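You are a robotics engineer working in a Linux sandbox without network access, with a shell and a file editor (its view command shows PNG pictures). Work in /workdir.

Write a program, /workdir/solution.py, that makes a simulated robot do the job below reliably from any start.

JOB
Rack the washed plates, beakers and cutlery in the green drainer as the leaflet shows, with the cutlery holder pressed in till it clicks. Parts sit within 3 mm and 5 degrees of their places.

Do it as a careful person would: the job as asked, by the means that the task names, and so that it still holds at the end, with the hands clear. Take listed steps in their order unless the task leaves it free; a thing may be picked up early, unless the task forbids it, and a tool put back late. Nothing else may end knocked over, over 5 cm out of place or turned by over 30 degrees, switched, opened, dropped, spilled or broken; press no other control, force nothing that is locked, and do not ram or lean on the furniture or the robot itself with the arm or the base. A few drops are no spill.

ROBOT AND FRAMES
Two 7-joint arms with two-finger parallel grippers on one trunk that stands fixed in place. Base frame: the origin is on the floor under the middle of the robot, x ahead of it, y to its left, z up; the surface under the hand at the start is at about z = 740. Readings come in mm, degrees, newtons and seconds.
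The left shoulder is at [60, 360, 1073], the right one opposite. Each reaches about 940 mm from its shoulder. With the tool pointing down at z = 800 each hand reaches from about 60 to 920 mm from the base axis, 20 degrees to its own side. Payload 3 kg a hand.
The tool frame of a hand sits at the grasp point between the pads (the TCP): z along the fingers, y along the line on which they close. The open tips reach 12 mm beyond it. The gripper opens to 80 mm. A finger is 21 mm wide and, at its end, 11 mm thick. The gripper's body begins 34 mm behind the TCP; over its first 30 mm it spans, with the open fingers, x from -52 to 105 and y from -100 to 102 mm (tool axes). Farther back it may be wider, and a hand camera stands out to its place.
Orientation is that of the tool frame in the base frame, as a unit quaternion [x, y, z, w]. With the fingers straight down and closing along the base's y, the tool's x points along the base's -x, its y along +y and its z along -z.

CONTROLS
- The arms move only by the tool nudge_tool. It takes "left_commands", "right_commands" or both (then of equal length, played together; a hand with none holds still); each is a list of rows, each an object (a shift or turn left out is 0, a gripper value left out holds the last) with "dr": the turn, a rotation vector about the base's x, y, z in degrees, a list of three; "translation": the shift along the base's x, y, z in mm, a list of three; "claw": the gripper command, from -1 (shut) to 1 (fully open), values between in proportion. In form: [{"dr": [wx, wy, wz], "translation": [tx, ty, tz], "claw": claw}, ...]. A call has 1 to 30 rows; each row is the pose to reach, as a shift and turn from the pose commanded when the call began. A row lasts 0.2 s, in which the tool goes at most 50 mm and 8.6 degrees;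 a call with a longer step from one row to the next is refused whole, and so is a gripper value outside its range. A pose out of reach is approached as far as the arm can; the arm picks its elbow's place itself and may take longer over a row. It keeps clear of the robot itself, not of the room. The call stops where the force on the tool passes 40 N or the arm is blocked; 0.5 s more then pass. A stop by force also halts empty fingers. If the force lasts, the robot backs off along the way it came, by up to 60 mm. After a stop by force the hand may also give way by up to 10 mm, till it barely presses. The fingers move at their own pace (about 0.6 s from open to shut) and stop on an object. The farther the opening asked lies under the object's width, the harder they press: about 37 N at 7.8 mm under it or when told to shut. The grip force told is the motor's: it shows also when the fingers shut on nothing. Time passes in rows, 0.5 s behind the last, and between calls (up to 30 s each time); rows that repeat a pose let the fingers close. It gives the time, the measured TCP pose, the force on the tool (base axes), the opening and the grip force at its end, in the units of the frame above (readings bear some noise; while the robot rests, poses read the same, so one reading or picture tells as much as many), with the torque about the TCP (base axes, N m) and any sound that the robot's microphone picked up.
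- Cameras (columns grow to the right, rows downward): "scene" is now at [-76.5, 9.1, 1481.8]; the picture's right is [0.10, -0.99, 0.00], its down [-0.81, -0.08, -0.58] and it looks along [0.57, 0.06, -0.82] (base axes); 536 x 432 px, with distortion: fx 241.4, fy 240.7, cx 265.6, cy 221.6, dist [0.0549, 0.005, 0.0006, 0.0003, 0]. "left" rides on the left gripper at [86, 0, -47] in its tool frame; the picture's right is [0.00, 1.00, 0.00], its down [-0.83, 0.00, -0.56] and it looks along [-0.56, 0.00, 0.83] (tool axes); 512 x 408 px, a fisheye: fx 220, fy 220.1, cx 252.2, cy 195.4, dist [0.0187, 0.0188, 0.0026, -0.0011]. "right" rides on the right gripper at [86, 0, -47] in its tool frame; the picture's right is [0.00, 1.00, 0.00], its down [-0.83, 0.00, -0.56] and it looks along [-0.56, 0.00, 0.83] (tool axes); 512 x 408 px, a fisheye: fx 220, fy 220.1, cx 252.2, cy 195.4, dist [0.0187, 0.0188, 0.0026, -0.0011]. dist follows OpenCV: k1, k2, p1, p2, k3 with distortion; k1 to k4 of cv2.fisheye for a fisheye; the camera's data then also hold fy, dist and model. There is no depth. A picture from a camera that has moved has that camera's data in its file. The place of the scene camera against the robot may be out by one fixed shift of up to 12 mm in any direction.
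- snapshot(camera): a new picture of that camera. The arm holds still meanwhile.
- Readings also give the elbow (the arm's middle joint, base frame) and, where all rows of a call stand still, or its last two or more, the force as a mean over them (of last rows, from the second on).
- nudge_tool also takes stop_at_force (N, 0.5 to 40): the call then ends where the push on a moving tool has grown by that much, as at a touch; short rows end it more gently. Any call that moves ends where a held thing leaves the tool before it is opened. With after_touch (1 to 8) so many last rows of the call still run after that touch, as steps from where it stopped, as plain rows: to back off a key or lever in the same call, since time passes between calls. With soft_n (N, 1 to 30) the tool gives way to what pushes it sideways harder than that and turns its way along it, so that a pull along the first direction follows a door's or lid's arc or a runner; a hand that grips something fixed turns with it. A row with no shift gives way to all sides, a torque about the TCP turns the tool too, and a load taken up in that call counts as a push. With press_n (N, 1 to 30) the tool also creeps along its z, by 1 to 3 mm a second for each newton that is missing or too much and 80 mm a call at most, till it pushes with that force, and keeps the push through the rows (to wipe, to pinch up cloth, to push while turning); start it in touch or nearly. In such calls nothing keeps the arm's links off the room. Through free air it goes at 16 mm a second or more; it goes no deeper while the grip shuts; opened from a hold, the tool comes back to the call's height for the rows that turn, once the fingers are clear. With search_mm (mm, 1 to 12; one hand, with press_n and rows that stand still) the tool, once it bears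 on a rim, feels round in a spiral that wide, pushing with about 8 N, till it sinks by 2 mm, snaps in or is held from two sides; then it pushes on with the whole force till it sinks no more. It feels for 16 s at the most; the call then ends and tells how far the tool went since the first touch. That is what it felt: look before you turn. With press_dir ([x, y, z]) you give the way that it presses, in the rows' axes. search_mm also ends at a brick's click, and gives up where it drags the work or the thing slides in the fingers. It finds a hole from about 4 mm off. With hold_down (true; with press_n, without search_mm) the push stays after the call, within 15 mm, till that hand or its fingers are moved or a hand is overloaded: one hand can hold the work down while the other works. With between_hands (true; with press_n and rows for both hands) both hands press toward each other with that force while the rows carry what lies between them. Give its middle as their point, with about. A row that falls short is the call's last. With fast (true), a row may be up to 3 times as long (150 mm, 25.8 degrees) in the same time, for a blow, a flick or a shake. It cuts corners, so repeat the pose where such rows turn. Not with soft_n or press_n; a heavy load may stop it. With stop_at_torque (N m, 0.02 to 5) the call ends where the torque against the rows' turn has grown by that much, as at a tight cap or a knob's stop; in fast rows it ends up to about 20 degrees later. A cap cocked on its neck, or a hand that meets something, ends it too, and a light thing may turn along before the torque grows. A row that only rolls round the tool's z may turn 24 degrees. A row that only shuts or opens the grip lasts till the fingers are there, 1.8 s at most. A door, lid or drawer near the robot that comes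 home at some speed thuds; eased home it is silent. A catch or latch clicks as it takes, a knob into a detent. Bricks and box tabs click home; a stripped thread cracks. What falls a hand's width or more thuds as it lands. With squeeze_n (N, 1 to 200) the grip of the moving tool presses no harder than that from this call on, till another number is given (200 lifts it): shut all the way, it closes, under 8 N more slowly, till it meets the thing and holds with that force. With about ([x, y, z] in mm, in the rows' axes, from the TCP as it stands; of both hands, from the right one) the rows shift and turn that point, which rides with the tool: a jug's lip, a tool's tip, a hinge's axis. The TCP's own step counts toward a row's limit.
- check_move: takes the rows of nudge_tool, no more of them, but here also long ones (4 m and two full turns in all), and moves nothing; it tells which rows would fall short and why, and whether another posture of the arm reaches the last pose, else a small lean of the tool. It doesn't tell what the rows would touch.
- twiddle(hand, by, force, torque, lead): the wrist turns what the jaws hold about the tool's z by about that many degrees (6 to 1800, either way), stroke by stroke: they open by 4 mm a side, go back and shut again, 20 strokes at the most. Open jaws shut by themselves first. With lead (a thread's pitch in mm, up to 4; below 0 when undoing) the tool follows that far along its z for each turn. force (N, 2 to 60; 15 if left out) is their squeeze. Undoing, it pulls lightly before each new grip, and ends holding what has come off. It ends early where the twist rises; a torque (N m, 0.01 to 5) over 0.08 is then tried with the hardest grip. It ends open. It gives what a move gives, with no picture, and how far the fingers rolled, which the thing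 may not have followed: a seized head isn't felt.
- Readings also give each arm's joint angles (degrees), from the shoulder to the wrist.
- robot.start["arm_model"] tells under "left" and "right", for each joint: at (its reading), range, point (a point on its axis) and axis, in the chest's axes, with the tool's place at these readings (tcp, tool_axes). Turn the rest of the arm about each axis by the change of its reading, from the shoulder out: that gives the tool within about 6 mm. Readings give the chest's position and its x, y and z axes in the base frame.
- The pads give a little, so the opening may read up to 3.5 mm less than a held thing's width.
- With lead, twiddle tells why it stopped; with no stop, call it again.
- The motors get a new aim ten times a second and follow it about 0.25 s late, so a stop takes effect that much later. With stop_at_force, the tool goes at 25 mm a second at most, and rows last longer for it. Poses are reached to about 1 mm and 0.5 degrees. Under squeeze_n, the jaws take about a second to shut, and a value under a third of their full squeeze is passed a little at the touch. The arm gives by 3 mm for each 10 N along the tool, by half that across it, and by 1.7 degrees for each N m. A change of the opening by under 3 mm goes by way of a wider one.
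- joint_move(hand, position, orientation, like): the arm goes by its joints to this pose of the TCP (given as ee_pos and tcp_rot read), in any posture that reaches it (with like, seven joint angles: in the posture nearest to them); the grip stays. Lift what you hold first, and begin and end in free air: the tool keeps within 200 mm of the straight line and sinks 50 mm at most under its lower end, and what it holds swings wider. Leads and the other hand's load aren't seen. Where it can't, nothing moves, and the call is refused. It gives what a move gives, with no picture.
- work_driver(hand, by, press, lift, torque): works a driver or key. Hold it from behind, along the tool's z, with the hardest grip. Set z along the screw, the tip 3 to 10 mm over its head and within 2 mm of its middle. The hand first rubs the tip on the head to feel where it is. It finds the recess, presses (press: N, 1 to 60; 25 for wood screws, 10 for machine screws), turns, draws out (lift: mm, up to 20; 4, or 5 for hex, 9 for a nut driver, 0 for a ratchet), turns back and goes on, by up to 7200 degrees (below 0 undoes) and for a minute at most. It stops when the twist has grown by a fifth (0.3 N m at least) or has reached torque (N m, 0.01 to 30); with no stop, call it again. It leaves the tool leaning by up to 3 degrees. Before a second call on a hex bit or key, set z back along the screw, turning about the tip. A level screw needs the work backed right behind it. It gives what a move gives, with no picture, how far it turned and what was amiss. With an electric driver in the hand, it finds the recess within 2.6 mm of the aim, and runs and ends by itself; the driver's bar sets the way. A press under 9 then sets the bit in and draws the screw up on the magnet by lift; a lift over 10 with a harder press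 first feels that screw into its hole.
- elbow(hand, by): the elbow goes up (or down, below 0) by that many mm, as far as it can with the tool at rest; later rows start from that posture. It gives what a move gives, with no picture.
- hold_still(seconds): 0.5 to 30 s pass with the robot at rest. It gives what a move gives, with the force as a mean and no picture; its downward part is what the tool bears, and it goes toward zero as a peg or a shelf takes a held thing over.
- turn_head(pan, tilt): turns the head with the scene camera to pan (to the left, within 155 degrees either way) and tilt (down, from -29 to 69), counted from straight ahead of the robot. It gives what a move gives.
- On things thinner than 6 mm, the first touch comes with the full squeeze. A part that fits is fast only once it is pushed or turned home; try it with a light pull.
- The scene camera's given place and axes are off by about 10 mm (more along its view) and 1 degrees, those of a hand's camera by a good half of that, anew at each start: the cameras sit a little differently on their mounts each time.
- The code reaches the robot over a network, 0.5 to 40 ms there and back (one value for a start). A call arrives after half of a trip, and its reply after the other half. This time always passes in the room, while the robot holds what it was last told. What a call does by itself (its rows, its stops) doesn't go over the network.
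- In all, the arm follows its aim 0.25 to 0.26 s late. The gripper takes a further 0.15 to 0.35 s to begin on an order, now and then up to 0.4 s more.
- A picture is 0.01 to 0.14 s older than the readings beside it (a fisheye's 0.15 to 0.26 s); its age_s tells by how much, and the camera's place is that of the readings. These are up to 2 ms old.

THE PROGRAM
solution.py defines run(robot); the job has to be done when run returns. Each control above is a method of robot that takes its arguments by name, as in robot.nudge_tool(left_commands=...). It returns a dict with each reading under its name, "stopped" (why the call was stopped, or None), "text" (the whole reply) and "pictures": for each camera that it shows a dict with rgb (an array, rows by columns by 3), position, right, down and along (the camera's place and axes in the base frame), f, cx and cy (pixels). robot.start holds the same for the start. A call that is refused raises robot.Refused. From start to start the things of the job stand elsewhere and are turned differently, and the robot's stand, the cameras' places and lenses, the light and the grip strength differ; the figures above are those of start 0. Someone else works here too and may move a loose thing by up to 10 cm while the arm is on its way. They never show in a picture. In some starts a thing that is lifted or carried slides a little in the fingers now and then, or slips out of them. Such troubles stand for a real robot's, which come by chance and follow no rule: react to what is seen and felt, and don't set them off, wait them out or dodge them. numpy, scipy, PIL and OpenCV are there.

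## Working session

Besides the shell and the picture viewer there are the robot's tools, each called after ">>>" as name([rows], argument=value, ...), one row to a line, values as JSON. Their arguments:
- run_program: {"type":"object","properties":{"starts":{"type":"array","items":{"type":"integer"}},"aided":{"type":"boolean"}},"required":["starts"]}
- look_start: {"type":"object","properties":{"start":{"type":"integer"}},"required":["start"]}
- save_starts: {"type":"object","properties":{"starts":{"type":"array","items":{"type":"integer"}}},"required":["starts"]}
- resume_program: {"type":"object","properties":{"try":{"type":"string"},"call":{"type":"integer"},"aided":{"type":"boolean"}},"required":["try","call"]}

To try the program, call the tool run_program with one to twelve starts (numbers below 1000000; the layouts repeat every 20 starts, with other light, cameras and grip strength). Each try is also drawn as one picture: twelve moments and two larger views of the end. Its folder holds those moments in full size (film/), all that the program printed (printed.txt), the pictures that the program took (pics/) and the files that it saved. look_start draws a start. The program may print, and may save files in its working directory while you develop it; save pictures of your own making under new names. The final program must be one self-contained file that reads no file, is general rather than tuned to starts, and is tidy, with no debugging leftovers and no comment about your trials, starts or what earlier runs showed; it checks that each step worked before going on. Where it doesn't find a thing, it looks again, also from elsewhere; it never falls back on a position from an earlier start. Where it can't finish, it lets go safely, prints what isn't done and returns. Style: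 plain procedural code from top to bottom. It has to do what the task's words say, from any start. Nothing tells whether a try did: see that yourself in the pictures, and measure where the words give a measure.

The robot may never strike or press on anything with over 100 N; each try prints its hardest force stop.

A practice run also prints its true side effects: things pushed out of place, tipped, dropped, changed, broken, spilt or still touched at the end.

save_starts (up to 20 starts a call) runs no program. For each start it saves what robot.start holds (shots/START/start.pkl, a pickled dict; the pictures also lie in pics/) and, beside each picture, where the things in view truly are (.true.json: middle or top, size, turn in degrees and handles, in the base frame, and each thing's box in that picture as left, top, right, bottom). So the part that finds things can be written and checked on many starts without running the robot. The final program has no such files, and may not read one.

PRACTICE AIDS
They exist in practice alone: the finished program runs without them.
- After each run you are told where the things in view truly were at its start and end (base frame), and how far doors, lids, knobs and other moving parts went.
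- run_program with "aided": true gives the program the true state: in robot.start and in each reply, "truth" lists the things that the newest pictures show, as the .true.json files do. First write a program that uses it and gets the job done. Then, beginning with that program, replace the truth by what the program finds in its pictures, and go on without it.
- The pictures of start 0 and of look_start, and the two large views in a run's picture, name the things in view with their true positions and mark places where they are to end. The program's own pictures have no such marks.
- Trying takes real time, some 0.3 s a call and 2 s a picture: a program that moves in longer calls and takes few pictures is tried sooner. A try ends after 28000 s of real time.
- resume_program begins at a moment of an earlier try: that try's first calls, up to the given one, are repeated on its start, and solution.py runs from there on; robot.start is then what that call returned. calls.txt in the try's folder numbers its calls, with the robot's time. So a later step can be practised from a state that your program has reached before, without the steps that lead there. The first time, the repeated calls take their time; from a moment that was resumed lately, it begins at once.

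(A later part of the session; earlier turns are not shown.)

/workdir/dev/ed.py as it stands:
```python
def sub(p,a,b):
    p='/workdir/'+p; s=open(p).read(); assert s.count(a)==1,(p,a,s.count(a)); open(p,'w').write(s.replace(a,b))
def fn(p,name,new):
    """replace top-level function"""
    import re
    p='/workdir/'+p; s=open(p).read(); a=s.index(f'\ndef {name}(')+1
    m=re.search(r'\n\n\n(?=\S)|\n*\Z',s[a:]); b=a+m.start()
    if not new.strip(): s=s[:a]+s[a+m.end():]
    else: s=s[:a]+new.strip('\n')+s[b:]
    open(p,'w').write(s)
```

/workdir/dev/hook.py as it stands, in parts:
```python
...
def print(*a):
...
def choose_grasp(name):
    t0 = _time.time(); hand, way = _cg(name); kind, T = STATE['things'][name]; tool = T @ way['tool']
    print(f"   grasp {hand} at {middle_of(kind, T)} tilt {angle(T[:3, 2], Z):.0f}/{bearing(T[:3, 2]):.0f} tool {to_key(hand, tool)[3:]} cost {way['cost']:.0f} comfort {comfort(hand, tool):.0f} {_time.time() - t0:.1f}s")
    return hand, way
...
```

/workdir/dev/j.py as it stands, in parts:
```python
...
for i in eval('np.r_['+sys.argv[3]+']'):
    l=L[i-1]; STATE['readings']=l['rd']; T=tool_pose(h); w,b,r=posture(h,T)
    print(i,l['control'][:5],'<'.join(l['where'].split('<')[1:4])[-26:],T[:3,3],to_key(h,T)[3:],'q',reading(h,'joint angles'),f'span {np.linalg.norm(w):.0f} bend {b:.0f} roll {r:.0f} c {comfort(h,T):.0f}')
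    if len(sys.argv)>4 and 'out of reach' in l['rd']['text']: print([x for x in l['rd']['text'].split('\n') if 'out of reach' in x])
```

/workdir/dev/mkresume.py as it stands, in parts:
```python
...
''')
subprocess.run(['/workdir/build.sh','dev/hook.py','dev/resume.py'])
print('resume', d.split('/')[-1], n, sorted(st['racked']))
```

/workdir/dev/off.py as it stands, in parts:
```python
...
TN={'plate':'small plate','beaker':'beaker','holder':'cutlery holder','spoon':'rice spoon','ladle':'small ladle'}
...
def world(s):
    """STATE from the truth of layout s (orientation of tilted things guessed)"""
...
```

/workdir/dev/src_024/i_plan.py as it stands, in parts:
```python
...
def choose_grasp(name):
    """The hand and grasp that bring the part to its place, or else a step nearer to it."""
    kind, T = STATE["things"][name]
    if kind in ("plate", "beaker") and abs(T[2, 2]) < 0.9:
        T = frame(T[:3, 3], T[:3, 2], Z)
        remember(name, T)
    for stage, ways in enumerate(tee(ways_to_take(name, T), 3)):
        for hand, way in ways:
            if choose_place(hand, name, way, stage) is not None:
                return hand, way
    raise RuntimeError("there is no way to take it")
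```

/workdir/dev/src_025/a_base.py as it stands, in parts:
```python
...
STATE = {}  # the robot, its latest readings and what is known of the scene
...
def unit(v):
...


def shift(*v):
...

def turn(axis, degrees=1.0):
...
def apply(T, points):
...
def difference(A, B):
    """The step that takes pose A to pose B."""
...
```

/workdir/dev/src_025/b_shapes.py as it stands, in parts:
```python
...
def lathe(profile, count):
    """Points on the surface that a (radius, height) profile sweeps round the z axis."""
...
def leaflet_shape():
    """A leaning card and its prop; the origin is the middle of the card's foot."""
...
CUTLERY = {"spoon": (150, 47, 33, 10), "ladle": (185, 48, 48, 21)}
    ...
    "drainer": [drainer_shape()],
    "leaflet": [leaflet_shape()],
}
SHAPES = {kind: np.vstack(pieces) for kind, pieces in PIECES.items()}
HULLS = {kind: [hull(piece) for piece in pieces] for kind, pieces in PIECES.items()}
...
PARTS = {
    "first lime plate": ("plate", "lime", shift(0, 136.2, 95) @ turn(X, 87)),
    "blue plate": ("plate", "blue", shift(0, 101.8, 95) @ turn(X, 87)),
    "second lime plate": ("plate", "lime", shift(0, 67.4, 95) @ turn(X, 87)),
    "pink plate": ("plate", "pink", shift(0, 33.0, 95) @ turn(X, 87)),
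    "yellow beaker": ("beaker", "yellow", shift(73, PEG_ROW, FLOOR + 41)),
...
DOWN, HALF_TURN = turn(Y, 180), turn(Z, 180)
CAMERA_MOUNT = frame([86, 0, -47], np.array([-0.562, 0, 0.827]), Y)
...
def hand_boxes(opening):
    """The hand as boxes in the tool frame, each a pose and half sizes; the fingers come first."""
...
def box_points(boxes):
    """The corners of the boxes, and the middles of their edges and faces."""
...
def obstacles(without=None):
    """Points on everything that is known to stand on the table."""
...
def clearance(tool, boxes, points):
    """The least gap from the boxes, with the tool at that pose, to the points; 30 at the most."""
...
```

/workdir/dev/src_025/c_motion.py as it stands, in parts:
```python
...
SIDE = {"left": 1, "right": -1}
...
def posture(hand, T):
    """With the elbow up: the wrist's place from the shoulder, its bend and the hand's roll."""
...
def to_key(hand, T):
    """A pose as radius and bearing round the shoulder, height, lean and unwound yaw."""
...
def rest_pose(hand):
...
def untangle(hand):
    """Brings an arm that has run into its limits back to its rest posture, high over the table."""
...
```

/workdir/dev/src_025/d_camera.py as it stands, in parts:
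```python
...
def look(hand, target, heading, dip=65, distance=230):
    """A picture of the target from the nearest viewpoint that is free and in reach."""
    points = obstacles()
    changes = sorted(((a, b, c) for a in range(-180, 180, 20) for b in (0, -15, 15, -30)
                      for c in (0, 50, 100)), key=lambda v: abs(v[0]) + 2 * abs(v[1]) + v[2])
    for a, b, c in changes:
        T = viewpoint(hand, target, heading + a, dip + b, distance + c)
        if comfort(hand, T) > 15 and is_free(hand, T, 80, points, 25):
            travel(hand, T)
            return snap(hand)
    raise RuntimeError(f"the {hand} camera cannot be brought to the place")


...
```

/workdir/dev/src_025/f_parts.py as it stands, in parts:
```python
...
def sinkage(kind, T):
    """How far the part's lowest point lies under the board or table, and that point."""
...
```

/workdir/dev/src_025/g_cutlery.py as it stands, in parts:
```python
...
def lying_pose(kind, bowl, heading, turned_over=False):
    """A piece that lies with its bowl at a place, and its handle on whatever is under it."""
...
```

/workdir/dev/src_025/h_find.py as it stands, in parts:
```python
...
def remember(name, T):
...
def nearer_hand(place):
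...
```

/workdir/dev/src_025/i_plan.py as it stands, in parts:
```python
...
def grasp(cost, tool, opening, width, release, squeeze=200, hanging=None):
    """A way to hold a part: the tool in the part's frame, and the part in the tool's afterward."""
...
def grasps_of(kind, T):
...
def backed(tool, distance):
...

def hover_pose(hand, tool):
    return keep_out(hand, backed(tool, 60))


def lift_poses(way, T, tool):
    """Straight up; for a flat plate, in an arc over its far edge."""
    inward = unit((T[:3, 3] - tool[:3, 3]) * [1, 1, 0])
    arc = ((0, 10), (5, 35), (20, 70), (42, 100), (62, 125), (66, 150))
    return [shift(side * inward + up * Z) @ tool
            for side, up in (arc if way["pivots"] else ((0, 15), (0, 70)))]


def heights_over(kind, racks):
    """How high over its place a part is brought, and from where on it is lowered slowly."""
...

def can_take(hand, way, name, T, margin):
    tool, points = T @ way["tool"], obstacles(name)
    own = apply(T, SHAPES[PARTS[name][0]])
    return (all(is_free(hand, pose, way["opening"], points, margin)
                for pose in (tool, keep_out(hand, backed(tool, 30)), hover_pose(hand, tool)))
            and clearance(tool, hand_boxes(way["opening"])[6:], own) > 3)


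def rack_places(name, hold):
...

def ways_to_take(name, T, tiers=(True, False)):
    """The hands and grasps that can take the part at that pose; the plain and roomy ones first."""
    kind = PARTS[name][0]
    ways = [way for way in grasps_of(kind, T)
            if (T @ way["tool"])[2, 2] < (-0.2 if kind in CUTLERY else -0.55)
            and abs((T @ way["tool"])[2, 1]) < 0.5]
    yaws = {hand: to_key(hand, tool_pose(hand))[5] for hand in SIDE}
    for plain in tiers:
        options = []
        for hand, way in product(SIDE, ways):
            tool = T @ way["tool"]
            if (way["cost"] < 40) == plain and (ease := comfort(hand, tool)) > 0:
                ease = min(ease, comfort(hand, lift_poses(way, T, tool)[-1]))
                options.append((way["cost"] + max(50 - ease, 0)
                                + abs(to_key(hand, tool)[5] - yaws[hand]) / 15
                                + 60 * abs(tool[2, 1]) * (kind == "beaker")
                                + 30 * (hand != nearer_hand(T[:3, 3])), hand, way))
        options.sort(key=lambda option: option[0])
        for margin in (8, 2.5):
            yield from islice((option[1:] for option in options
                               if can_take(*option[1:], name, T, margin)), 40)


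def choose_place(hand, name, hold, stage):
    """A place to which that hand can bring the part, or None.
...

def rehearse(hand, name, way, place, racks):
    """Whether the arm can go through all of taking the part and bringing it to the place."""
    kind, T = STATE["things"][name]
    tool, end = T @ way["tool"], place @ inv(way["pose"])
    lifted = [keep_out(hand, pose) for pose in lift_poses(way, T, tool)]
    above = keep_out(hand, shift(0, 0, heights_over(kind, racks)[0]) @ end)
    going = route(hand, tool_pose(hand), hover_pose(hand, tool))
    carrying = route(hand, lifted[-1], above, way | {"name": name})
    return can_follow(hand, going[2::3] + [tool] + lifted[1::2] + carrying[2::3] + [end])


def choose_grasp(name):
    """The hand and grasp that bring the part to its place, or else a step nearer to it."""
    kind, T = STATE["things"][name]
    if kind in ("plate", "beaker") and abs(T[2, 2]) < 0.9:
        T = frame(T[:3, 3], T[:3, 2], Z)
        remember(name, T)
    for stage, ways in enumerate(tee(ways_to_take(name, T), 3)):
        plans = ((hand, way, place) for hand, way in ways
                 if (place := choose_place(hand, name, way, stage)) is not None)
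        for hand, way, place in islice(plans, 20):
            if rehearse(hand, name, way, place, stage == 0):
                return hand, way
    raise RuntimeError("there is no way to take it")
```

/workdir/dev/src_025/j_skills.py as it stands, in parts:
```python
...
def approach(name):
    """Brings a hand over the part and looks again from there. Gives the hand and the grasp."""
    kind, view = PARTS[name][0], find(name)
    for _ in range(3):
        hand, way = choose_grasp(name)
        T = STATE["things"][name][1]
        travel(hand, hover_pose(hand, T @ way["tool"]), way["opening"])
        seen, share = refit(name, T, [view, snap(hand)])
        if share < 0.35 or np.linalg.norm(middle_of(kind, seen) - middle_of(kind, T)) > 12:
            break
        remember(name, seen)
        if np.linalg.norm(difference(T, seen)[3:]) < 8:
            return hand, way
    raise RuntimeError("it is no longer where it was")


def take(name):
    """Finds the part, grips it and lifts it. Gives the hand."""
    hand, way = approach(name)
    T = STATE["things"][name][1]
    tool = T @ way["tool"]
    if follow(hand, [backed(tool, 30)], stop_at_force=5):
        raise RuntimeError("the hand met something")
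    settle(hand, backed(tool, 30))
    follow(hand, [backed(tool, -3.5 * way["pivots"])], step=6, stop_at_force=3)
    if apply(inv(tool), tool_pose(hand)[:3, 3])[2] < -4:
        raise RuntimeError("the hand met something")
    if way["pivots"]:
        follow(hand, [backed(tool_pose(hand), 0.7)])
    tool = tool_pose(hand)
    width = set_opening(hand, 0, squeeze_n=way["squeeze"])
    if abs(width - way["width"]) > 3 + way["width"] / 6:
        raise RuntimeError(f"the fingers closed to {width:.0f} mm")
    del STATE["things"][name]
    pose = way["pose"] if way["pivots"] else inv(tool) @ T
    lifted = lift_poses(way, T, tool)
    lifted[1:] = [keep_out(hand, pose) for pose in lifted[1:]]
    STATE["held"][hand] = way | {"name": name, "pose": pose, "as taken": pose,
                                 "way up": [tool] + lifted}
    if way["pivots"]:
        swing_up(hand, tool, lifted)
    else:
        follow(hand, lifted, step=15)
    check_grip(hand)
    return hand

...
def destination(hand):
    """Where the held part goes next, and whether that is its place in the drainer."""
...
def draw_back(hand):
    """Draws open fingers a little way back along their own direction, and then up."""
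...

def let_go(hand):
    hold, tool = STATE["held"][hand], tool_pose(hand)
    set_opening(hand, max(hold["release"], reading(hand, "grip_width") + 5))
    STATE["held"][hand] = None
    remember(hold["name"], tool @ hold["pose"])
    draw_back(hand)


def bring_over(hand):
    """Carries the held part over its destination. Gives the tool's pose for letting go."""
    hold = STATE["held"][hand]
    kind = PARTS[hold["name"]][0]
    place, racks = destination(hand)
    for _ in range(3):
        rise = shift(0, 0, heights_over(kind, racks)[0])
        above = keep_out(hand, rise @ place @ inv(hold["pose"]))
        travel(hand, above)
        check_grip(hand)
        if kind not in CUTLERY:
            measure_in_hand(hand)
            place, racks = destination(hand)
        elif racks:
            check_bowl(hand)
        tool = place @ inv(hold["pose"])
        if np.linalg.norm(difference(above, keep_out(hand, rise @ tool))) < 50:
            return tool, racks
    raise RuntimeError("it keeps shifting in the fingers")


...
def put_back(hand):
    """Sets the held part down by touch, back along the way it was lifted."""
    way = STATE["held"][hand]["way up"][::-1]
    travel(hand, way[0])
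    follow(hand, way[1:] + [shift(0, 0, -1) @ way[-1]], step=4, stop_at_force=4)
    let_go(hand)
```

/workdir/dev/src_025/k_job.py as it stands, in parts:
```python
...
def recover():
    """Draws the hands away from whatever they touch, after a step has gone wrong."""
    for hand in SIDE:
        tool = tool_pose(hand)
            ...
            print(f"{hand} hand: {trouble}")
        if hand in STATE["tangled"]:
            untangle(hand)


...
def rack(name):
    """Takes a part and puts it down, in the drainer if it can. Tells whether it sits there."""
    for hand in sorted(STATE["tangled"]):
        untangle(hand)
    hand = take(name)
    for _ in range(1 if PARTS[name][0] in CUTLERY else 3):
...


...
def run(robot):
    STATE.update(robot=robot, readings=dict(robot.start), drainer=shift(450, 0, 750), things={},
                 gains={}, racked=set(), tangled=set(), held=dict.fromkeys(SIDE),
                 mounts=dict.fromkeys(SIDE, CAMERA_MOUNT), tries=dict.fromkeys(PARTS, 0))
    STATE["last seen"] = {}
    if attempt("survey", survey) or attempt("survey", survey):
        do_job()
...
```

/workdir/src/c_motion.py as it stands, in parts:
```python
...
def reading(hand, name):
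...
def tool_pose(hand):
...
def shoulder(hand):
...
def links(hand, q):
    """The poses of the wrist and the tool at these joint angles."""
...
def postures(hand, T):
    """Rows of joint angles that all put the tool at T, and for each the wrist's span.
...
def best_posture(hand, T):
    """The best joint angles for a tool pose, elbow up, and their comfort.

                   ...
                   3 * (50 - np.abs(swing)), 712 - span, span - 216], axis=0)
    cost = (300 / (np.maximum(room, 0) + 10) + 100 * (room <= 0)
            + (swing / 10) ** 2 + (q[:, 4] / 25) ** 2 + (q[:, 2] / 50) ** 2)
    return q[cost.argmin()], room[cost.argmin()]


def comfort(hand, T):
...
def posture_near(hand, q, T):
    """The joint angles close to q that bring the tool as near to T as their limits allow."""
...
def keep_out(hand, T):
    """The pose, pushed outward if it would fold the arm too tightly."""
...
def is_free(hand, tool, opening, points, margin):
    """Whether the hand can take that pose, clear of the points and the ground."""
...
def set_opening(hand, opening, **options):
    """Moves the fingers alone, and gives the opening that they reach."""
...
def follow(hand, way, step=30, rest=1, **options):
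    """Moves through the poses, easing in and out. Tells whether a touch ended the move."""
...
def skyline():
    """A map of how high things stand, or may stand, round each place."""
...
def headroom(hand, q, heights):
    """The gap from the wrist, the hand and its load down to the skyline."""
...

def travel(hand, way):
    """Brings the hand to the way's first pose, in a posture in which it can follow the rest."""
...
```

```bash
cd /workdir && grep -n 'things' src/g_cutlery.py; cat > /tmp/e.py <<'E'
exec(open('/workdir/dev/ed.py').read())
sub('src/b_shapes.py','''    "leaflet": [leaflet_shape()],
''','''    "leaflet": [leaflet_shape()],
    "pedestal": [lathe([(75, -333), (75, -80)], 32)],
''')
sub('src/d_camera.py','''        if comfort(hand, T) > 15 and is_free(hand, T, 80, points, 25):
            travel(hand, T)''','''        if comfort(hand, T) > 25 and is_free(hand, T, 80, points, 25):
            travel(hand, [T])''')
P='src/i_plan.py'
fn(P,'hover_pose','''
def way_in(hand, tool):
    """From the pose where the hand takes a last look, to the grasp."""
    return [keep_out(hand, backed(tool, 60)), backed(tool, 30), tool]
''')
fn(P,'lift_poses','''
def way_up(hand, way, T, tool):
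    """Straight up from the grasp; for a flat plate, in an arc over its far edge."""
    inward = unit((T[:3, 3] - tool[:3, 3]) * [1, 1, 0])
    arc = ((0, 10), (5, 35), (20, 70), (42, 100), (62, 125), (66, 150))
    poses = [shift(side * inward + up * Z) @ tool
             for side, up in (arc if way["pivots"] else ((0, 15), (0, 70)))]
    return poses[:1] + [keep_out(hand, pose) for pose in poses[1:]]
''')
fn(P,'can_take','''
def can_take(hand, way, name, T, margin):
    tool, points = T @ way["tool"], obstacles(name)
    own = apply(T, SHAPES[PARTS[name][0]])
    return (all(is_free(hand, pose, way["opening"], points, margin)
                for pose in way_in(hand, tool)[::-1])
            and clearance(tool, hand_boxes(way["opening"])[6:], own) > 3)
''')
fn(P,'ways_to_take','''
def cost_of(hand, way, kind, T):
    """How poor a way to take a part at that pose is; endless if it is out of reach."""
    tool = T @ way["tool"]
    q, ease = best_posture(hand, tool)
    if ease <= 0 or (ease := min(ease, comfort(hand, way_up(hand, way, T, tool)[-1]))) <= 0:
        return np.inf
    failures = sum(np.exp(-np.linalg.norm(difference(tool, tried)) / 30)
                   for taker, tried in STATE["failed grasps"] if taker == hand)
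    return (way["cost"] + 2 * max(30 - ease, 0) + 25 * failures + np.abs(q[4:] - REST[4:]).sum() / 20
            + 60 * abs(tool[2, 1]) * (kind == "beaker") + 30 * (hand != nearer_hand(T[:3, 3])))


def ways_to_take(name, T, tiers=(True, False)):
    """The hands and grasps that can take the part at that pose; the plain and roomy ones first."""
    kind = PARTS[name][0]
    ways = [way for way in grasps_of(kind, T)
            if (T @ way["tool"])[2, 2] < (-0.2 if kind in CUTLERY else -0.55)
            and abs((T @ way["tool"])[2, 1]) < 0.5]
    for plain in tiers:
        options = sorted(((cost_of(hand, way, kind, T), hand, way) for hand, way in product(SIDE, ways)
                          if (way["cost"] < 40) == plain), key=lambda option: option[0])
        for margin in (8, 2.5):
            yield from islice(((hand, way) for cost, hand, way in options
                               if cost < np.inf and can_take(hand, way, name, T, margin)), 40)
''')
fn(P,'rehearse','')
sub(P,'''        plans = ((hand, way, place) for hand, way in ways
                 if (place := choose_place(hand, name, way, stage)) is not None)
        for hand, way, place in islice(plans, 20):
            if rehearse(hand, name, way, place, stage == 0):
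                return hand, way
''','''        for hand, way in ways:
            if choose_place(hand, name, way, stage) is not None:
                return hand, way
''')
P='src/j_skills.py'
sub(P,'''        travel(hand, hover_pose(hand, T @ way["tool"]), way["opening"])
''','''        tool = T @ way["tool"]
        STATE["failed grasps"].append((hand, tool))
        set_opening(hand, way["opening"])
        travel(hand, way_in(hand, tool) + way_up(hand, way, T, tool))
''')
sub(P,'''    follow(hand, [backed(tool, -3.5 * way["pivots"])], step=6, stop_at_force=3)
    if apply(inv(tool), tool_pose(hand)[:3, 3])[2] < -4:
        raise RuntimeError("the hand met something")
    if way["pivots"]:
''','''    if not follow(hand, [backed(tool, 3 * way["pivots"])], step=6, stop_at_force=3) and way["pivots"]:
        follow(hand, [backed(tool, -5)], step=1.5, stop_at_force=2.5)
    if apply(inv(tool), tool_pose(hand)[:3, 3])[2] < -4:
        raise RuntimeError("the hand met something")
    if way["pivots"]:
''')
sub(P,'''    lifted = lift_poses(way, T, tool)
    lifted[1:] = [keep_out(hand, pose) for pose in lifted[1:]]
''','''    lifted = way_up(hand, way, T, tool)
''')
fn(P,'let_go','''
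def let_go(hand):
    """Eases the grip first, so that the fingers do not spring wide against a neighbour."""
    hold = STATE["held"][hand]
    width = set_opening(hand, 0, squeeze_n=4)
    set_opening(hand, max(hold["release"], width + 4))
    STATE["held"][hand] = None
    remember(hold["name"], tool_pose(hand) @ hold["pose"])
    draw_back(hand)
''')
sub(P,'''        above = keep_out(hand, rise @ place @ inv(hold["pose"]))
        travel(hand, above)
''','''        tool = place @ inv(hold["pose"])
        above = keep_out(hand, rise @ tool)
        travel(hand, [above, tool, backed(tool, 30)])
''')
sub(P,'''    let_go(hand)
    return racks
''','''    let_go(hand)
    STATE["failed grasps"].clear()
    return racks
''')
sub(P,'travel(hand, way[0])','travel(hand, way)')
P='src/k_job.py'
sub(P,'''        if hand in STATE["tangled"]:
            untangle(hand)
''','')
sub(P,'''    for hand in sorted(STATE["tangled"]):
        untangle(hand)
''','')
sub(P,'''                 gains={}, racked=set(), tangled=set(), held=dict.fromkeys(SIDE),
                 mounts=dict.fromkeys(SIDE, CAMERA_MOUNT), tries=dict.fromkeys(PARTS, 0))
    STATE["last seen"] = {}
''','''                 gains={}, racked=set(), held=dict.fromkeys(SIDE),
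                 mounts=dict.fromkeys(SIDE, CAMERA_MOUNT), tries=dict.fromkeys(PARTS, 0))
    STATE["last seen"], STATE["failed grasps"] = {}, []
    for hand in SIDE:
        STATE["things"][hand + " pedestal"] = ("pedestal", shift(shoulder(hand)))
''')
sub('dev/hook.py','tool {to_key(hand, tool)[3:]} cost','q {best_posture(hand, tool)[0].round()} cost')
sub('dev/j.py','''; w,b,r=posture(h,T)''','')
sub('dev/j.py','''to_key(h,T)[3:],'q',reading(h,'joint angles'),f'span {np.linalg.norm(w):.0f} bend {b:.0f} roll {r:.0f} c {comfort(h,T):.0f}')''',''' 'q',reading(h,'joint angles'),f'c {comfort(h,T):.0f}',l['rd']['clock'])''')
E
python /tmp/e.py; sed -n 40,80p dev/off.py; cat > dev/k2.py <<'E'
exec(open('/workdir/dev/off.py').read())
rng=np.random.default_rng(0); bad=0
for n in range(200):
    h=('left','right')[n%2]; q=rng.uniform([-90,-80,-85,30,-160,-30,-200],[90,80,85,174,160,170,110]); q[6]=3*round(q[6]/3)
    T=links(h,q)[1]; Q=postures(h,T)[0]; d=np.abs((Q-q+180)%360-180).max(1).min() if len(Q) else 99
    e=max(np.abs(difference(links(h,p)[1],T)).max() for p in Q[::9]) if len(Q) else 99
    if d>1.5 or e>0.3: bad+=1; print(q,d,e)
print('bad',bad)
t=time.time()
for i in range(1000): comfort(h,T)
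print(time.time()-t)
for r in (260,280,300,320,340,400,500,600,700,750,780):
    T=shift(60+r,-360,766)@DOWN; q,c=best_posture('right',T); t=time.time(); p=posture_near('right',q,shift(0,0,100)@T); print(r,q.round(),round(c),p.round(),difference(links('right',p)[1],shift(0,0,100)@T).round(),round(time.time()-t,2))
E
python dev/k2.py
```

```text
    t=[t for t in v['truth'] if t['name']==TN[kind]]
    return min(t,key=lambda t:np.linalg.norm(t['centre']-p)) if t else dict(centre=np.zeros(3),tilt=0,yaw=0)
def world(s):
    """STATE from the truth of layout s (orientation of tilted things guessed)"""
    T={}
    for c in ('scene','left','right'):
        for t in json.load(open(f'/workdir/shots/{s}/pics/000_{c}.true.json'))['things']: T[(t['name'],tuple(t['centre']))]=t
    g=lambda n:[t for t in T.values() if t['name']==n]
    reset(g('dish drainer')[0]['centre'][:2]+[750]); STATE.update(racked=set()); STATE['last seen']={}
    for h in SIDE:
        P=rest_pose(h); STATE['readings'][h+'_ee_pos']=P[:3,3]; STATE['readings'][h+'_tcp_rot']=Rotation.from_matrix(P[:3,:3]).as_quat()
    STATE['things']['drainer']=('drainer',STATE['drainer']); L=g('drainer leaflet')[0]
    STATE['things']['leaflet']=('leaflet',shift(L['centre'][:2],740)@turn(Z,L['yaw']+90)@shift(-96.5,0,0))
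    return g
def st(v):
    STATE.update(pickle.loads(v['state']))
[ -37.3   -15.88   79.98   40.28   90.02   65.08 -159.  ] 36.55440836273408 0.002241835382960744
[-14.47  78.03 -14.38  56.3   90.27  24.34 -24.  ] 22.92609275606793 0.0017479657916510405
bad 2
0.9845755100250244
260 [-12.  16.  29. 168.  73.  -8. -57.] 30 [ 102.  -21.  -89.  156.  136.  -31. -128.] [ 1.  0.  0. -0.  1.  0.] 0.18
280 [  2.  14.  13. 168.  60.  -4. -45.] 32 [ 17.  -4.   6. 172.  92.  -5. -70.] [-0. -0. 24.  0. 13.  0.] 0.19
300 [  3.  14.   6. 168.  37.  -3. -27.] 30 [-35. -19.  44. 172.  32.  26. -21.] [-2. -0.  0. -0. -1. -0.] 0.16
320 [ -0.  14.   0. 167.  -0.  -1.   0.] 37 [ -0. -12.   0. 171.   0.  22.  -0.] [-0.  0.  0. -0.  0. -0.] 0.06
340 [ -0.  15.   0. 164.  -0.   1.   0.] 55 [ -0.  -9.   0. 167.   0.  22.   0.] [-0.  0.  0. -0.  0. -0.] 0.05
400 [ -0.  19.   0. 154.  -0.   7.   0.] 105 [  0.  -0.   0. 156.   0.  24.   0.] [-0.  0.  0.  0.  0.  0.] 0.05
500 [ -0.  28.   0. 135.  -0.  17.   0.] 136 [ -0.  12.  -0. 138.   0.  30.  -0.] [-0.  0.  0. -0.  0. -0.] 0.04
600 [ -0.  38.   0. 114.  -0.  28.   0.] 150 [ -0.  25.  -0. 116.   0.  38.  -0.] [-0.  0.  0.  0.  0. -0.] 0.05
700 [-0. 51.  0. 88. -0. 41.  0.] 92 [ 0. 40. -0. 90.  0. 49. -0.] [-0.  0.  0.  0.  0. -0.] 0.05
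750 [-0. 60.  0. 70. -0. 50.  0.] 42 [ 0. 50.  0. 73. -0. 57.  0.] [-0.  0.  0. -0.  0. -0.] 0.05
780 [-0. 69.  0. 54. -0. 57.  0.] 13 [ 0. 58.  0. 59. -0. 63.  0.] [-0.  0.  0. -0. -0.  0.] 0.05
```

```bash
cd /workdir && python - <<'E'
exec(open('/workdir/dev/ed.py').read())
sub('dev/off.py','''        P=rest_pose(h); STATE''','''        STATE['failed grasps']=[]; STATE['things'][h+' pedestal']=('pedestal',shift(shoulder(h))); STATE['readings'][h+'_joint angles']=REST; P=links(h,REST)[1]; STATE''')
E
cat > dev/plantest.py <<'E'
exec(open('/workdir/dev/off.py').read())
EXT=[]; NOTE=[]
def setq(h,q):
    P=links(h,q)[1]; STATE['readings'].update({h+'_joint angles':q,h+'_ee_pos':P[:3,3],h+'_tcp_rot':Rotation.from_matrix(P[:3,:3]).as_quat()})
def call(control,**a):
    if control=='joint_move':
        h=a['hand']; q=np.array(a['like'])
        for p in np.linspace(reading(h,'joint angles'),q,8): EXT.append(apply(links(h,p)[1],box_points(hand_boxes(80))))
        NOTE.append('j'); setq(h,q)
    return {'stopped':None,'text':'every row is in reach'}
def follow(hand,way,**k):
    for T in way:
        setq(hand,posture_near(hand,reading(hand,'joint angles'),T)); e=np.linalg.norm(difference(tool_pose(hand),T))
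        if e>2: NOTE.append(f'!{e:.0f}')
rng=np.random.default_rng(int(sys.argv[2]) if len(sys.argv)>2 else 0)
for s in eval(sys.argv[1]):
    g=world(s); left={k:g(n) for k,n in TN.items()}; EXT.clear()
    for name,(kind,_,_) in PARTS.items():
        t=left[kind].pop(0)
        if kind in CUTLERY: T=lying_pose(kind,np.add(t['centre'],[0,-(CUTLERY[kind][0]-CUTLERY[kind][1])/2,0]),-90,len(sys.argv)>3)
        elif kind=='holder': T=shift(t['centre'])@turn(Z,t['yaw']+90 if t['tilt']<45 else rng.uniform(0,360))@turn(X,t['tilt'])
        else: T=shift(t['centre'])@turn(Z,rng.uniform(0,360) if t['tilt']!=53 else 90)@turn(X,t['tilt'])
        if kind=='holder' and t['tilt']>45: T=shift(0,0,sinkage(kind,T)[0])@T
        remember(name,T)
    out=[]
    for name,(kind,_,place) in PARTS.items():
        for k in range(4):
            t0=time.time(); NOTE.clear()
            try:
                hand,way=choose_grasp(name); dt=time.time()-t0
                T=STATE['things'][name][1]; tool=T@way['tool']; W=way_in(hand,tool)+way_up(hand,way,T,tool); travel(hand,W); follow(hand,W)
                del STATE['things'][name]; STATE['held'][hand]=dict(way,name=name); P,racks=destination(hand); end=P@inv(way['pose'])
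                W=[keep_out(hand,shift(0,0,heights_over(kind,racks)[0])@end),end,backed(end,30)]; NOTE.append('|'); travel(hand,W); follow(hand,W); STATE['held'][hand]=None
            except RuntimeError as e: out.append(f'{name}:FAIL {e}({time.time()-t0:.0f}s)'); STATE['held']=dict.fromkeys(SIDE); break
            c=min(comfort(hand,p) for p in way_in(hand,tool)); n=''.join(NOTE)
            out.append(f"{kind[0]}{hand[0].upper()}{way['cost']:.0f}/{c:.0f}/{comfort(hand,end):.0f}"+('' if racks else '>')+(f'({dt:.0f}s)' if dt>4 else '')+(n if '!' in n or len(n)>12 else ''))
            remember(name,P)
            if racks: break
        remember(name,STATE['drainer']@place)
    E=np.vstack(EXT); print(s,' '.join(out),E.min(0).round(),E.max(0).round(),flush=True)
E
(python dev/plantest.py "range(0,10)" > /tmp/p1.txt 2>&1 & python dev/plantest.py "range(10,20)" > /tmp/p2.txt 2>&1; wait); cat /tmp/p1.txt /tmp/p2.txt
```

```text
0 pL0/27/141 pL0/143/146 pL0/142/147 pL0/68/149 bR0/29/149jjjj!5|jjj bR0/146/148 bR0/147/33 hR0/119/125 sR0/55/138jjjjjjjjj|jjjjjjjj sR0/32/140jjjjjjjjjj|jjjjjjjjjj lR8/26/144jjjjjj|jjjjjj [ 179. -722.  804.] [ 709.  740. 1547.]
1 pL0/120/144 pL0/115/147 pL0/146/150 pL0/140/144 bR0/105/24 bR0/150/148 bR0/66/24 hR0/128/149 sR0/123/140 sR0/105/142 lR0/45/136 [ 253. -722.  804.] [ 831.  722. 1402.]
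2 pL0/92/146 pL0/145/147 pL0/142/149 pL0/122/148 bR48/147/115 bR0/149/148 bR0/143/148 hR0/150/147 sR0/115/140 near spoon:FAIL the right hand finds no free route(2s) ladle:FAIL the right hand finds no free route(5s) [ 218. -722.  788.] [ 856.  779. 1689.]
3 pL0/85/146 pL0/145/147 pL0/142/149 pL0/92/148 bR0/149/24 bR0/148/148 bR0/123/24 hR0/148/147 sR0/115/140 near spoon:FAIL the right hand finds no free route(2s) ladle:FAIL the right hand finds no free route(6s) [ 233. -722.  804.] [ 856.  759. 1689.]
4 pL0/87/147 pL0/147/146 pL0/144/149 pL0/81/143 bR0/125/149 bR0/37/147 bR0/149/24 hR0/148/149 sR0/112/140 sR0/49/141jjjjjjjjj|jjjjjjjjj lR0/24/150 [ 195. -722.  804.] [ 770.  745. 1520.]
5 pL0/83/143 pL0/141/148 pL0/144/143 pL0/30/149 bR73/141/78>(15s) bR57/148/60>(10s) bR0/127/42 bR0/145/149 bR0/146/33 hR0/148/121 sR0/123/141 sR0/74/143 lR0/32/140 [ 216. -725.  752.] [ 839.  722. 1372.]
6 pL0/81/146 pL0/144/147 pL0/141/149 pL0/139/148 bR52/59/109 bR57/55/139>(12s) bR0/88/148 bR0/135/148 hR0/149/147 sR0/115/140 near spoon:FAIL the right hand finds no free route(2s) ladle:FAIL the right hand finds no free route(5s) [ 218. -725.  752.] [ 862.  813. 1689.]
7 pL0/138/145 pL0/136/150 pL0/145/144 pL0/104/147 bR0/146/149 bR0/129/148 bR0/149/42 hR0/125/148 sR0/129/144 sR0/116/144 lR0/74/141 [ 253. -729.  804.] [ 807.  722. 1365.]
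8 pL0/50/87 pL0/146/103 pL0/143/123 pL0/87/143 bR0/149/15 bR0/149/149 bR0/89/148 hR0/149/149 sR0/58/134jjjjjjjjj|jjjjjjjj near spoon:FAIL the right hand finds no free route(4s) lR0/20/145jjjjjjjj|jjjj [ 175. -722.  804.] [ 784.  858. 1511.]
9 pL0/98/143 pL0/143/147 pL0/146/141 pL0/96/147 bR0/149/33 bR0/118/149 bR0/122/147 hR0/147/146 sR0/121/143 sR0/108/142 lR0/57/138 [ 247. -722.  804.] [ 825.  722. 1366.]
10 pL0/10/112jjjjjjj|jjjjjjj pL0/146/131 pL0/141/148 pL0/75/150 bR0/18/24 bR0/131/150 bR0/148/33 hR0/148/149 sR0/64/138jjjjjjjj|jjjjjjjj near spoon:FAIL the right hand finds no free route(2s) lR0/24/146jjjj!15!4|jjjjjjjjj [ 195. -722.  804.] [ 730.  739. 1533.]
11 pL0/90/144 pL0/146/147 pL0/143/150 pL0/110/144 bR0/128/150 bR0/123/148 bR0/142/24 hR0/143/149 sR0/123/140 sR0/105/142 lR0/45/136 [ 251. -722.  804.] [ 810.  728. 1388.]
12 pL0/125/145 pL0/85/147 pL0/144/150 pL0/125/143 bR0/79/24 bR0/146/147 bR0/106/24 hR0/149/147 sR0/126/107 sR0/108/142 ladle:FAIL the right hand finds no free route(2s) [ 253. -722.  804.] [ 841.  764. 1404.]
13 pL0/94/145 pL0/115/147 pL0/143/150 pL0/138/143 bR0/148/24 bR0/148/147 bR0/118/148 hR50/9/139> hR0/91/147 sR0/126/107 sR0/108/142 ladle:FAIL the right hand finds no free route(2s) [ 253. -722.  788.] [ 783.  804. 1396.]
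14 pL0/90/146 pL0/146/147 pL0/140/149 pL0/132/148 bR0/148/24 bR0/147/148 bR0/146/148 hR0/148/147 sR0/115/140 near spoon:FAIL the right hand finds no free route(2s) ladle:FAIL the right hand finds no free route(6s) [ 253. -722.  804.] [ 856.  788. 1689.]
15 pL0/39/147 pL0/142/146 pL0/142/149 pL0/101/143 bR0/147/24 bR0/141/147 bR0/149/24 hR0/149/149 sR0/112/140 sR0/49/141jjjjjjjjj|jjjjjjjjj lR0/24/150 [ 223. -722.  804.] [ 765.  741. 1520.]
16 pL0/135/145 pL0/108/150 pL0/142/144 pL0/137/147 bR0/137/42 bR0/147/148 bR0/115/137 hR0/147/132 sR0/129/144 sR0/116/144 lR0/74/141 [ 253. -723.  804.] [ 832.  722. 1368.]
17 pL0/101/144 pL0/144/147 pL0/143/150 pL0/117/144 bL0/3/148 bR0/149/148 bR53/73/78>(12s) bR52/109/100>(9s) bR0/90/24 hR41/75/137> hR0/127/149 sR0/123/140 sR0/105/142 lR0/45/136 [ 179. -722.  772.] [ 852.  722. 1401.]
18 pL0/91/146 pL0/146/147 pL0/143/149 pL0/92/148 bR0/147/149 bR0/148/148 bR57/100/67>(16s) bR0/114/24 hR0/150/147 sR0/115/140 near spoon:FAIL the right hand finds no free route(2s) ladle:FAIL the right hand finds no free route(5s) [ 233. -722.  752.] [ 856.  722. 1689.]
19 pL0/18/141 pL0/144/146 pL0/140/147 pL0/89/149 bR0/108/24 bR47/90/123>(9s) bR0/147/148 bL0/149/33 hR0/101/125 sR0/55/138jjjjjjjj|jjjjjjjj sR0/32/140jjjjjjjjjj|jjjjjjjjjj lR8/26/144jjjjjj|jjjjjj [ 183. -722.  766.] [ 846.  758. 1559.]
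```

```bash
cd /workdir && sed -e 's/^rng=/import itertools\n_route=route\ndef route(hand,start,goal):\n    try: R=_route(hand,start,goal); bad=len(R)>6\n    except RuntimeError: R=[]; bad=True\n    if bad:\n        H=skyline(); print(hand,start.round(),goal.round(),[round(headroom(hand,q,H)) for q in np.linspace(start,goal,12)]); [print("   ",q.round(),links(hand,q)[1][:3,3].round()) for q in R]\n    return R or _route(hand,start,goal)\nrng=/' dev/plantest.py > /tmp/pt.py; python /tmp/pt.py "[2]" 2>&1 | cut -c1-220 | head -40
```

```text
right [ 50.  36.  -2.  98. -31.  89. -30.] [-79.  33.  70. 167. -25.   7. -76.] [-26, -97, -125, -145, -155, -118, -117, -110, -97, -78, -56, -31]
right [ 50.  36.  -2.  98. -31.  89. -30.] [-96.  42.  70. 167. -53.  17. -63.] [-26, -96, -134, -102, -129, -144, -147, -139, -123, -98, -66, -28]
    [ 51.  25.  -2.  94. -31. 102. -37.] [ 499.  -41. 1022.]
    [ 52.  21.  -3.  82. -34. 116. -45.] [ 499.  -41. 1158.]
    [ 55.  26.  -6.  56. -41. 133. -61.] [ 499.  -41. 1294.]
    [ 70.  40. -51.  26. -31. 135. -91.] [ 490.  -55. 1416.]
    [  78.   38.  -67.   26.  -35.  123. -105.] [ 478.  -76. 1526.]
    [ 31.  45. -14.  51. -30. 115. -90.] [ 698. -225. 1119.]
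    [-15.  52.  39.  75. -24. 108. -75.] [ 623. -258.  906.]
    [-61.  59.  92. 100. -19. 100. -60.] [ 554. -242. 1087.]
    [-108.   66.  145.  124.  -14.   93.  -44.] [ 367. -288. 1321.]
    [-115.   73.  138.  144.  -20.   81.  -48.] [ 367. -288. 1196.]
    [-121.   74.  125.  160.  -30.   68.  -53.] [ 367. -288. 1072.]
    [-123.   62.  106.  169.  -42.   48.  -60.] [ 367. -288.  947.]
    [-96.  42.  70. 167. -53.  17. -63.] [ 367. -289.  823.]
right [-92.  39.  76. 168. -46.  15. -61.] [ 58.  18. -11. 110. -29.  93. -33.] [-15, -53, -92, -127, -151, -162, -159, -143, -114, -74, -106, 21]
2 pL0/80/146 pL0/144/147 pL0/145/149 pL0/113/148 bR48/66/115 bR0/147/148 bR0/141/148 hR0/150/147 sR0/115/140 near spoon:FAIL the right hand finds no free route(3s) ladle:FAIL the right hand finds no free route(6s) [ 201.
```

```bash
cd /workdir && cat > /tmp/e.py <<'E'
exec(open('/workdir/dev/ed.py').read())
P='src/c_motion.py'
sub(P,'''    cost = (300 / (np.maximum(room, 0) + 10) + 100 * (room <= 0)
            + (swing / 10) ** 2 + (q[:, 4] / 25) ** 2 + (q[:, 2] / 50) ** 2)
''','''    cost = (150 / (np.maximum(room, 0) + 10) + 100 * (room <= 0)
            + (swing / 8) ** 2 + (q[:, 4] / 40) ** 2 + (q[:, 2] / 30) ** 2)
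''')
fn(P,'route','''
def raised(hand, q, heights, gap):
    """Postures that take the tool straight up from q, till it has that gap over the skyline."""
    ladder = [q]
    while (lack := gap - headroom(hand, ladder[-1], heights)) > 0 and len(ladder) < 6:
        T = shift(0, 0, min(lack + 10, 140)) @ links(hand, ladder[-1])[1]
        ladder.append(posture_near(hand, ladder[-1], keep_out(hand, T)))
    return ladder


def across(hand, start, goal, heights, depth=0):
    """Postures after start that lead to the goal in short, straight steps over the skyline."""
    direct = np.linspace(start, goal, 24)
    gaps = [headroom(hand, q, heights) for q in direct]
    if min(gaps) > 10:
        return list(np.linspace(start, goal, int(np.abs(goal - start)[:6].max() / 65) + 2)[1:])
    if depth > 4:
        raise RuntimeError(f"the {hand} hand finds no free route")
    via = raised(hand, direct[np.argmin(gaps)], heights, 50)[-1]
    return across(hand, start, via, heights, depth + 1) + across(hand, via, goal, heights, depth + 1)


def route(hand, start, goal):
    """Postures that lead up from start, across and down to the goal."""
    heights = skyline()
    up, down = raised(hand, start, heights, 20), raised(hand, goal, heights, 20)[::-1]
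    return up[1:] + across(hand, up[-1], down[0], heights) + down[1:]
''')
E
python /tmp/e.py; (python dev/plantest.py "range(0,10)" > /tmp/p1.txt 2>&1 & python dev/plantest.py "range(10,20)" > /tmp/p2.txt 2>&1; wait); cat /tmp/p1.txt /tmp/p2.txt
```

```text
0 pL0/27/141 pL0/147/146 pL0/146/147 pL0/124/149 bR0/32/149jjjj!5|jjj bR0/146/148 bR0/147/24 hR0/119/125 sR0/70/147 sR0/37/146jjjjjj|jjjjjjjj ladle:FAIL the right hand finds no free route(2s) [ 227. -722.  804.] [ 709.  722. 1379.]
1 pL0/139/146 pL0/94/147 pL0/146/150 pL0/148/144 bR0/105/15 bR0/150/148 bR0/66/15 hR0/128/149 sR0/142/140 sR0/108/142 ladle:FAIL the right hand finds no free route(2s) [ 253. -722.  804.] [ 831.  722. 1378.]
2 pL0/92/146 pL0/145/147 pL0/146/149 pL0/142/148 bR48/147/115 bR0/149/148 bR0/143/148 hR0/150/147 sR0/119/140 sR0/72/145 ladle:FAIL the right hand finds no free route(2s) [ 239. -722.  788.] [ 774.  782. 1380.]
3 pL0/85/146 pL0/145/147 pL0/146/149 pL0/130/148 bR0/149/15 bR0/148/148 bR0/123/15 hR0/148/147 sR0/119/140 sR0/72/145 ladle:FAIL the right hand finds no free route(2s) [ 253. -722.  804.] [ 793.  759. 1381.]
4 pL0/87/147 pL0/147/146 pL0/145/149 pL0/119/147 bR0/125/149 bR0/37/147 bR0/149/15 hR0/148/149 sR0/115/140 sR0/63/145 ladle:FAIL the right hand finds no free route(2s) [ 222. -722.  804.] [ 770.  750. 1381.]
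5 pL0/123/146 pL0/145/148 pL0/146/146 pL0/76/149 bR73/141/78>(14s) bR57/148/85>(10s) bR0/127/24 bR0/145/149 bR0/146/24jj|jjjj!3!3 hR0/148/121 sR0/126/141 sR0/74/143 ladle:FAIL the right hand finds no free route(2s) [ 216. -726.  752.] [ 842.  722. 1380.]
6 pL0/82/146 pL0/144/147 pL0/146/149 pL0/147/148 bR52/59/143 bR57/55/139>(13s) bR0/88/148 bR0/135/148 hR0/149/147 sR0/119/140 sR0/72/145 ladle:FAIL the right hand finds no free route(2s) [ 245. -725.  752.] [ 862.  819. 1381.]
7 pL0/141/145 pL0/136/150 pL0/145/144 pL0/139/147 bR0/146/149 bR0/129/148 bR0/149/24 hR0/125/148 sR0/139/144 sR0/119/144 ladle:FAIL the right hand finds no free route(2s) [ 253. -729.  804.] [ 807.  722. 1380.]
8 pL0/50/89 pL0/146/105 pL0/146/123 pL0/121/143 bR0/149/6 bR0/149/149 bR0/89/148 hR0/149/149 sR0/87/133 sR0/67/146 ladle:FAIL the right hand finds no free route(2s) [ 201. -722.  804.] [ 721.  858. 1381.]
9 pL0/134/146 pL0/141/147 pL0/146/147 pL0/147/147 bR0/149/24 bR0/118/149 bR0/122/147 hR0/147/141 sR0/143/143 sR0/108/142 ladle:FAIL the right hand finds no free route(1s) [ 253. -722.  804.] [ 825.  722. 1381.]
10 pL0/7/112 pL0/146/131 pL0/145/148 pL0/126/150 bR0/15/148 bR0/137/150 bR0/148/24 hR0/148/149 sR0/75/146 sR0/29/147jjjjjj|jjjjjjjjj ladle:FAIL the right hand finds no free route(2s) [ 228. -722.  804.] [ 730.  739. 1379.]
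11 pL0/107/146 pL0/146/147 pL0/143/150 pL0/147/144 bR0/128/150 bR0/131/148 bR0/146/15 hR0/144/149 sR0/142/140 sR0/108/142 ladle:FAIL the right hand finds no free route(2s) [ 253. -722.  804.] [ 810.  722. 1381.]
12 pL0/125/145 pL0/85/147 pL0/147/150 pL0/146/147 yellow beaker:FAIL the left hand finds no free route(1s) purple beaker:FAIL the left hand finds no free route(1s) orange beaker:FAIL the left hand finds no free route(1s) cutlery holder:FAIL the left hand finds no free route(1s) far spoon:FAIL the left hand finds no free route(1s) near spoon:FAIL the left hand finds no free route(1s) ladle:FAIL the left hand finds no free route(1s) [253. -40. 807.] [ 773.  764. 1381.]
13 pL0/117/145 pL0/97/147 pL0/147/150 pL0/146/147 yellow beaker:FAIL the left hand finds no free route(1s) purple beaker:FAIL the left hand finds no free route(1s) orange beaker:FAIL the left hand finds no free route(1s) cutlery holder:FAIL the left hand finds no free route(1s) far spoon:FAIL the left hand finds no free route(1s) near spoon:FAIL the left hand finds no free route(0s) ladle:FAIL the left hand finds no free route(0s) [253. -40. 807.] [ 772.  804. 1382.]
14 pL0/91/146 pL0/146/147 pL0/146/149 pL0/133/148 bR0/148/15 bR0/147/148 bR0/146/148 hR0/148/147 sR0/119/140 sR0/72/145 ladle:FAIL the right hand finds no free route(2s) [ 253. -722.  804.] [ 777.  788. 1381.]
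15 pL0/82/147 pL0/148/146 pL0/146/149 pL0/143/147 bR0/147/15 bR0/142/147 bR0/149/15 hR0/149/149 sR0/115/140 sR0/63/145 ladle:FAIL the right hand finds no free route(2s) [ 233. -722.  804.] [ 764.  722. 1381.]
16 pL0/138/145 pL0/128/150 pL0/146/144 pL0/143/147 bR0/137/24 bR0/147/148 bR0/115/137 hR0/147/132 sR0/139/144 sR0/119/144 ladle:FAIL the right hand finds no free route(1s) [ 253. -723.  804.] [ 832.  722. 1378.]
17 pL0/121/146 pL0/148/147 pL0/147/150 pL0/146/144 bL0/3/148 bR0/149/148 bR53/73/78>(13s) bR52/109/123>(9s) bR0/90/15 hR41/75/149> hR0/127/149 sR0/142/140 sR0/108/142 ladle:FAIL the right hand finds no free route(2s) [ 179. -722.  772.] [ 854.  722. 1380.]
18 pL0/92/146 pL0/146/147 pL0/147/149 pL0/130/148 bR0/147/149 bR0/148/148 bR57/93/67>(15s) bR0/114/15 hR0/150/147 sR0/119/140 sR0/72/145 ladle:FAIL the right hand finds no free route(2s) [ 253. -722.  752.] [ 833.  722. 1381.]
19 pL0/18/141 pL0/147/146 pL0/146/147 pL0/89/149 bR0/108/15 bR47/89/123>(10s) bR0/147/148 bL0/149/24 hR0/101/125 sR0/70/147 sR0/37/146jjjjjj|jjjjjjjj ladle:FAIL the right hand finds no free route(2s) [ 183. -722.  766.] [ 824.  760. 1382.]
```

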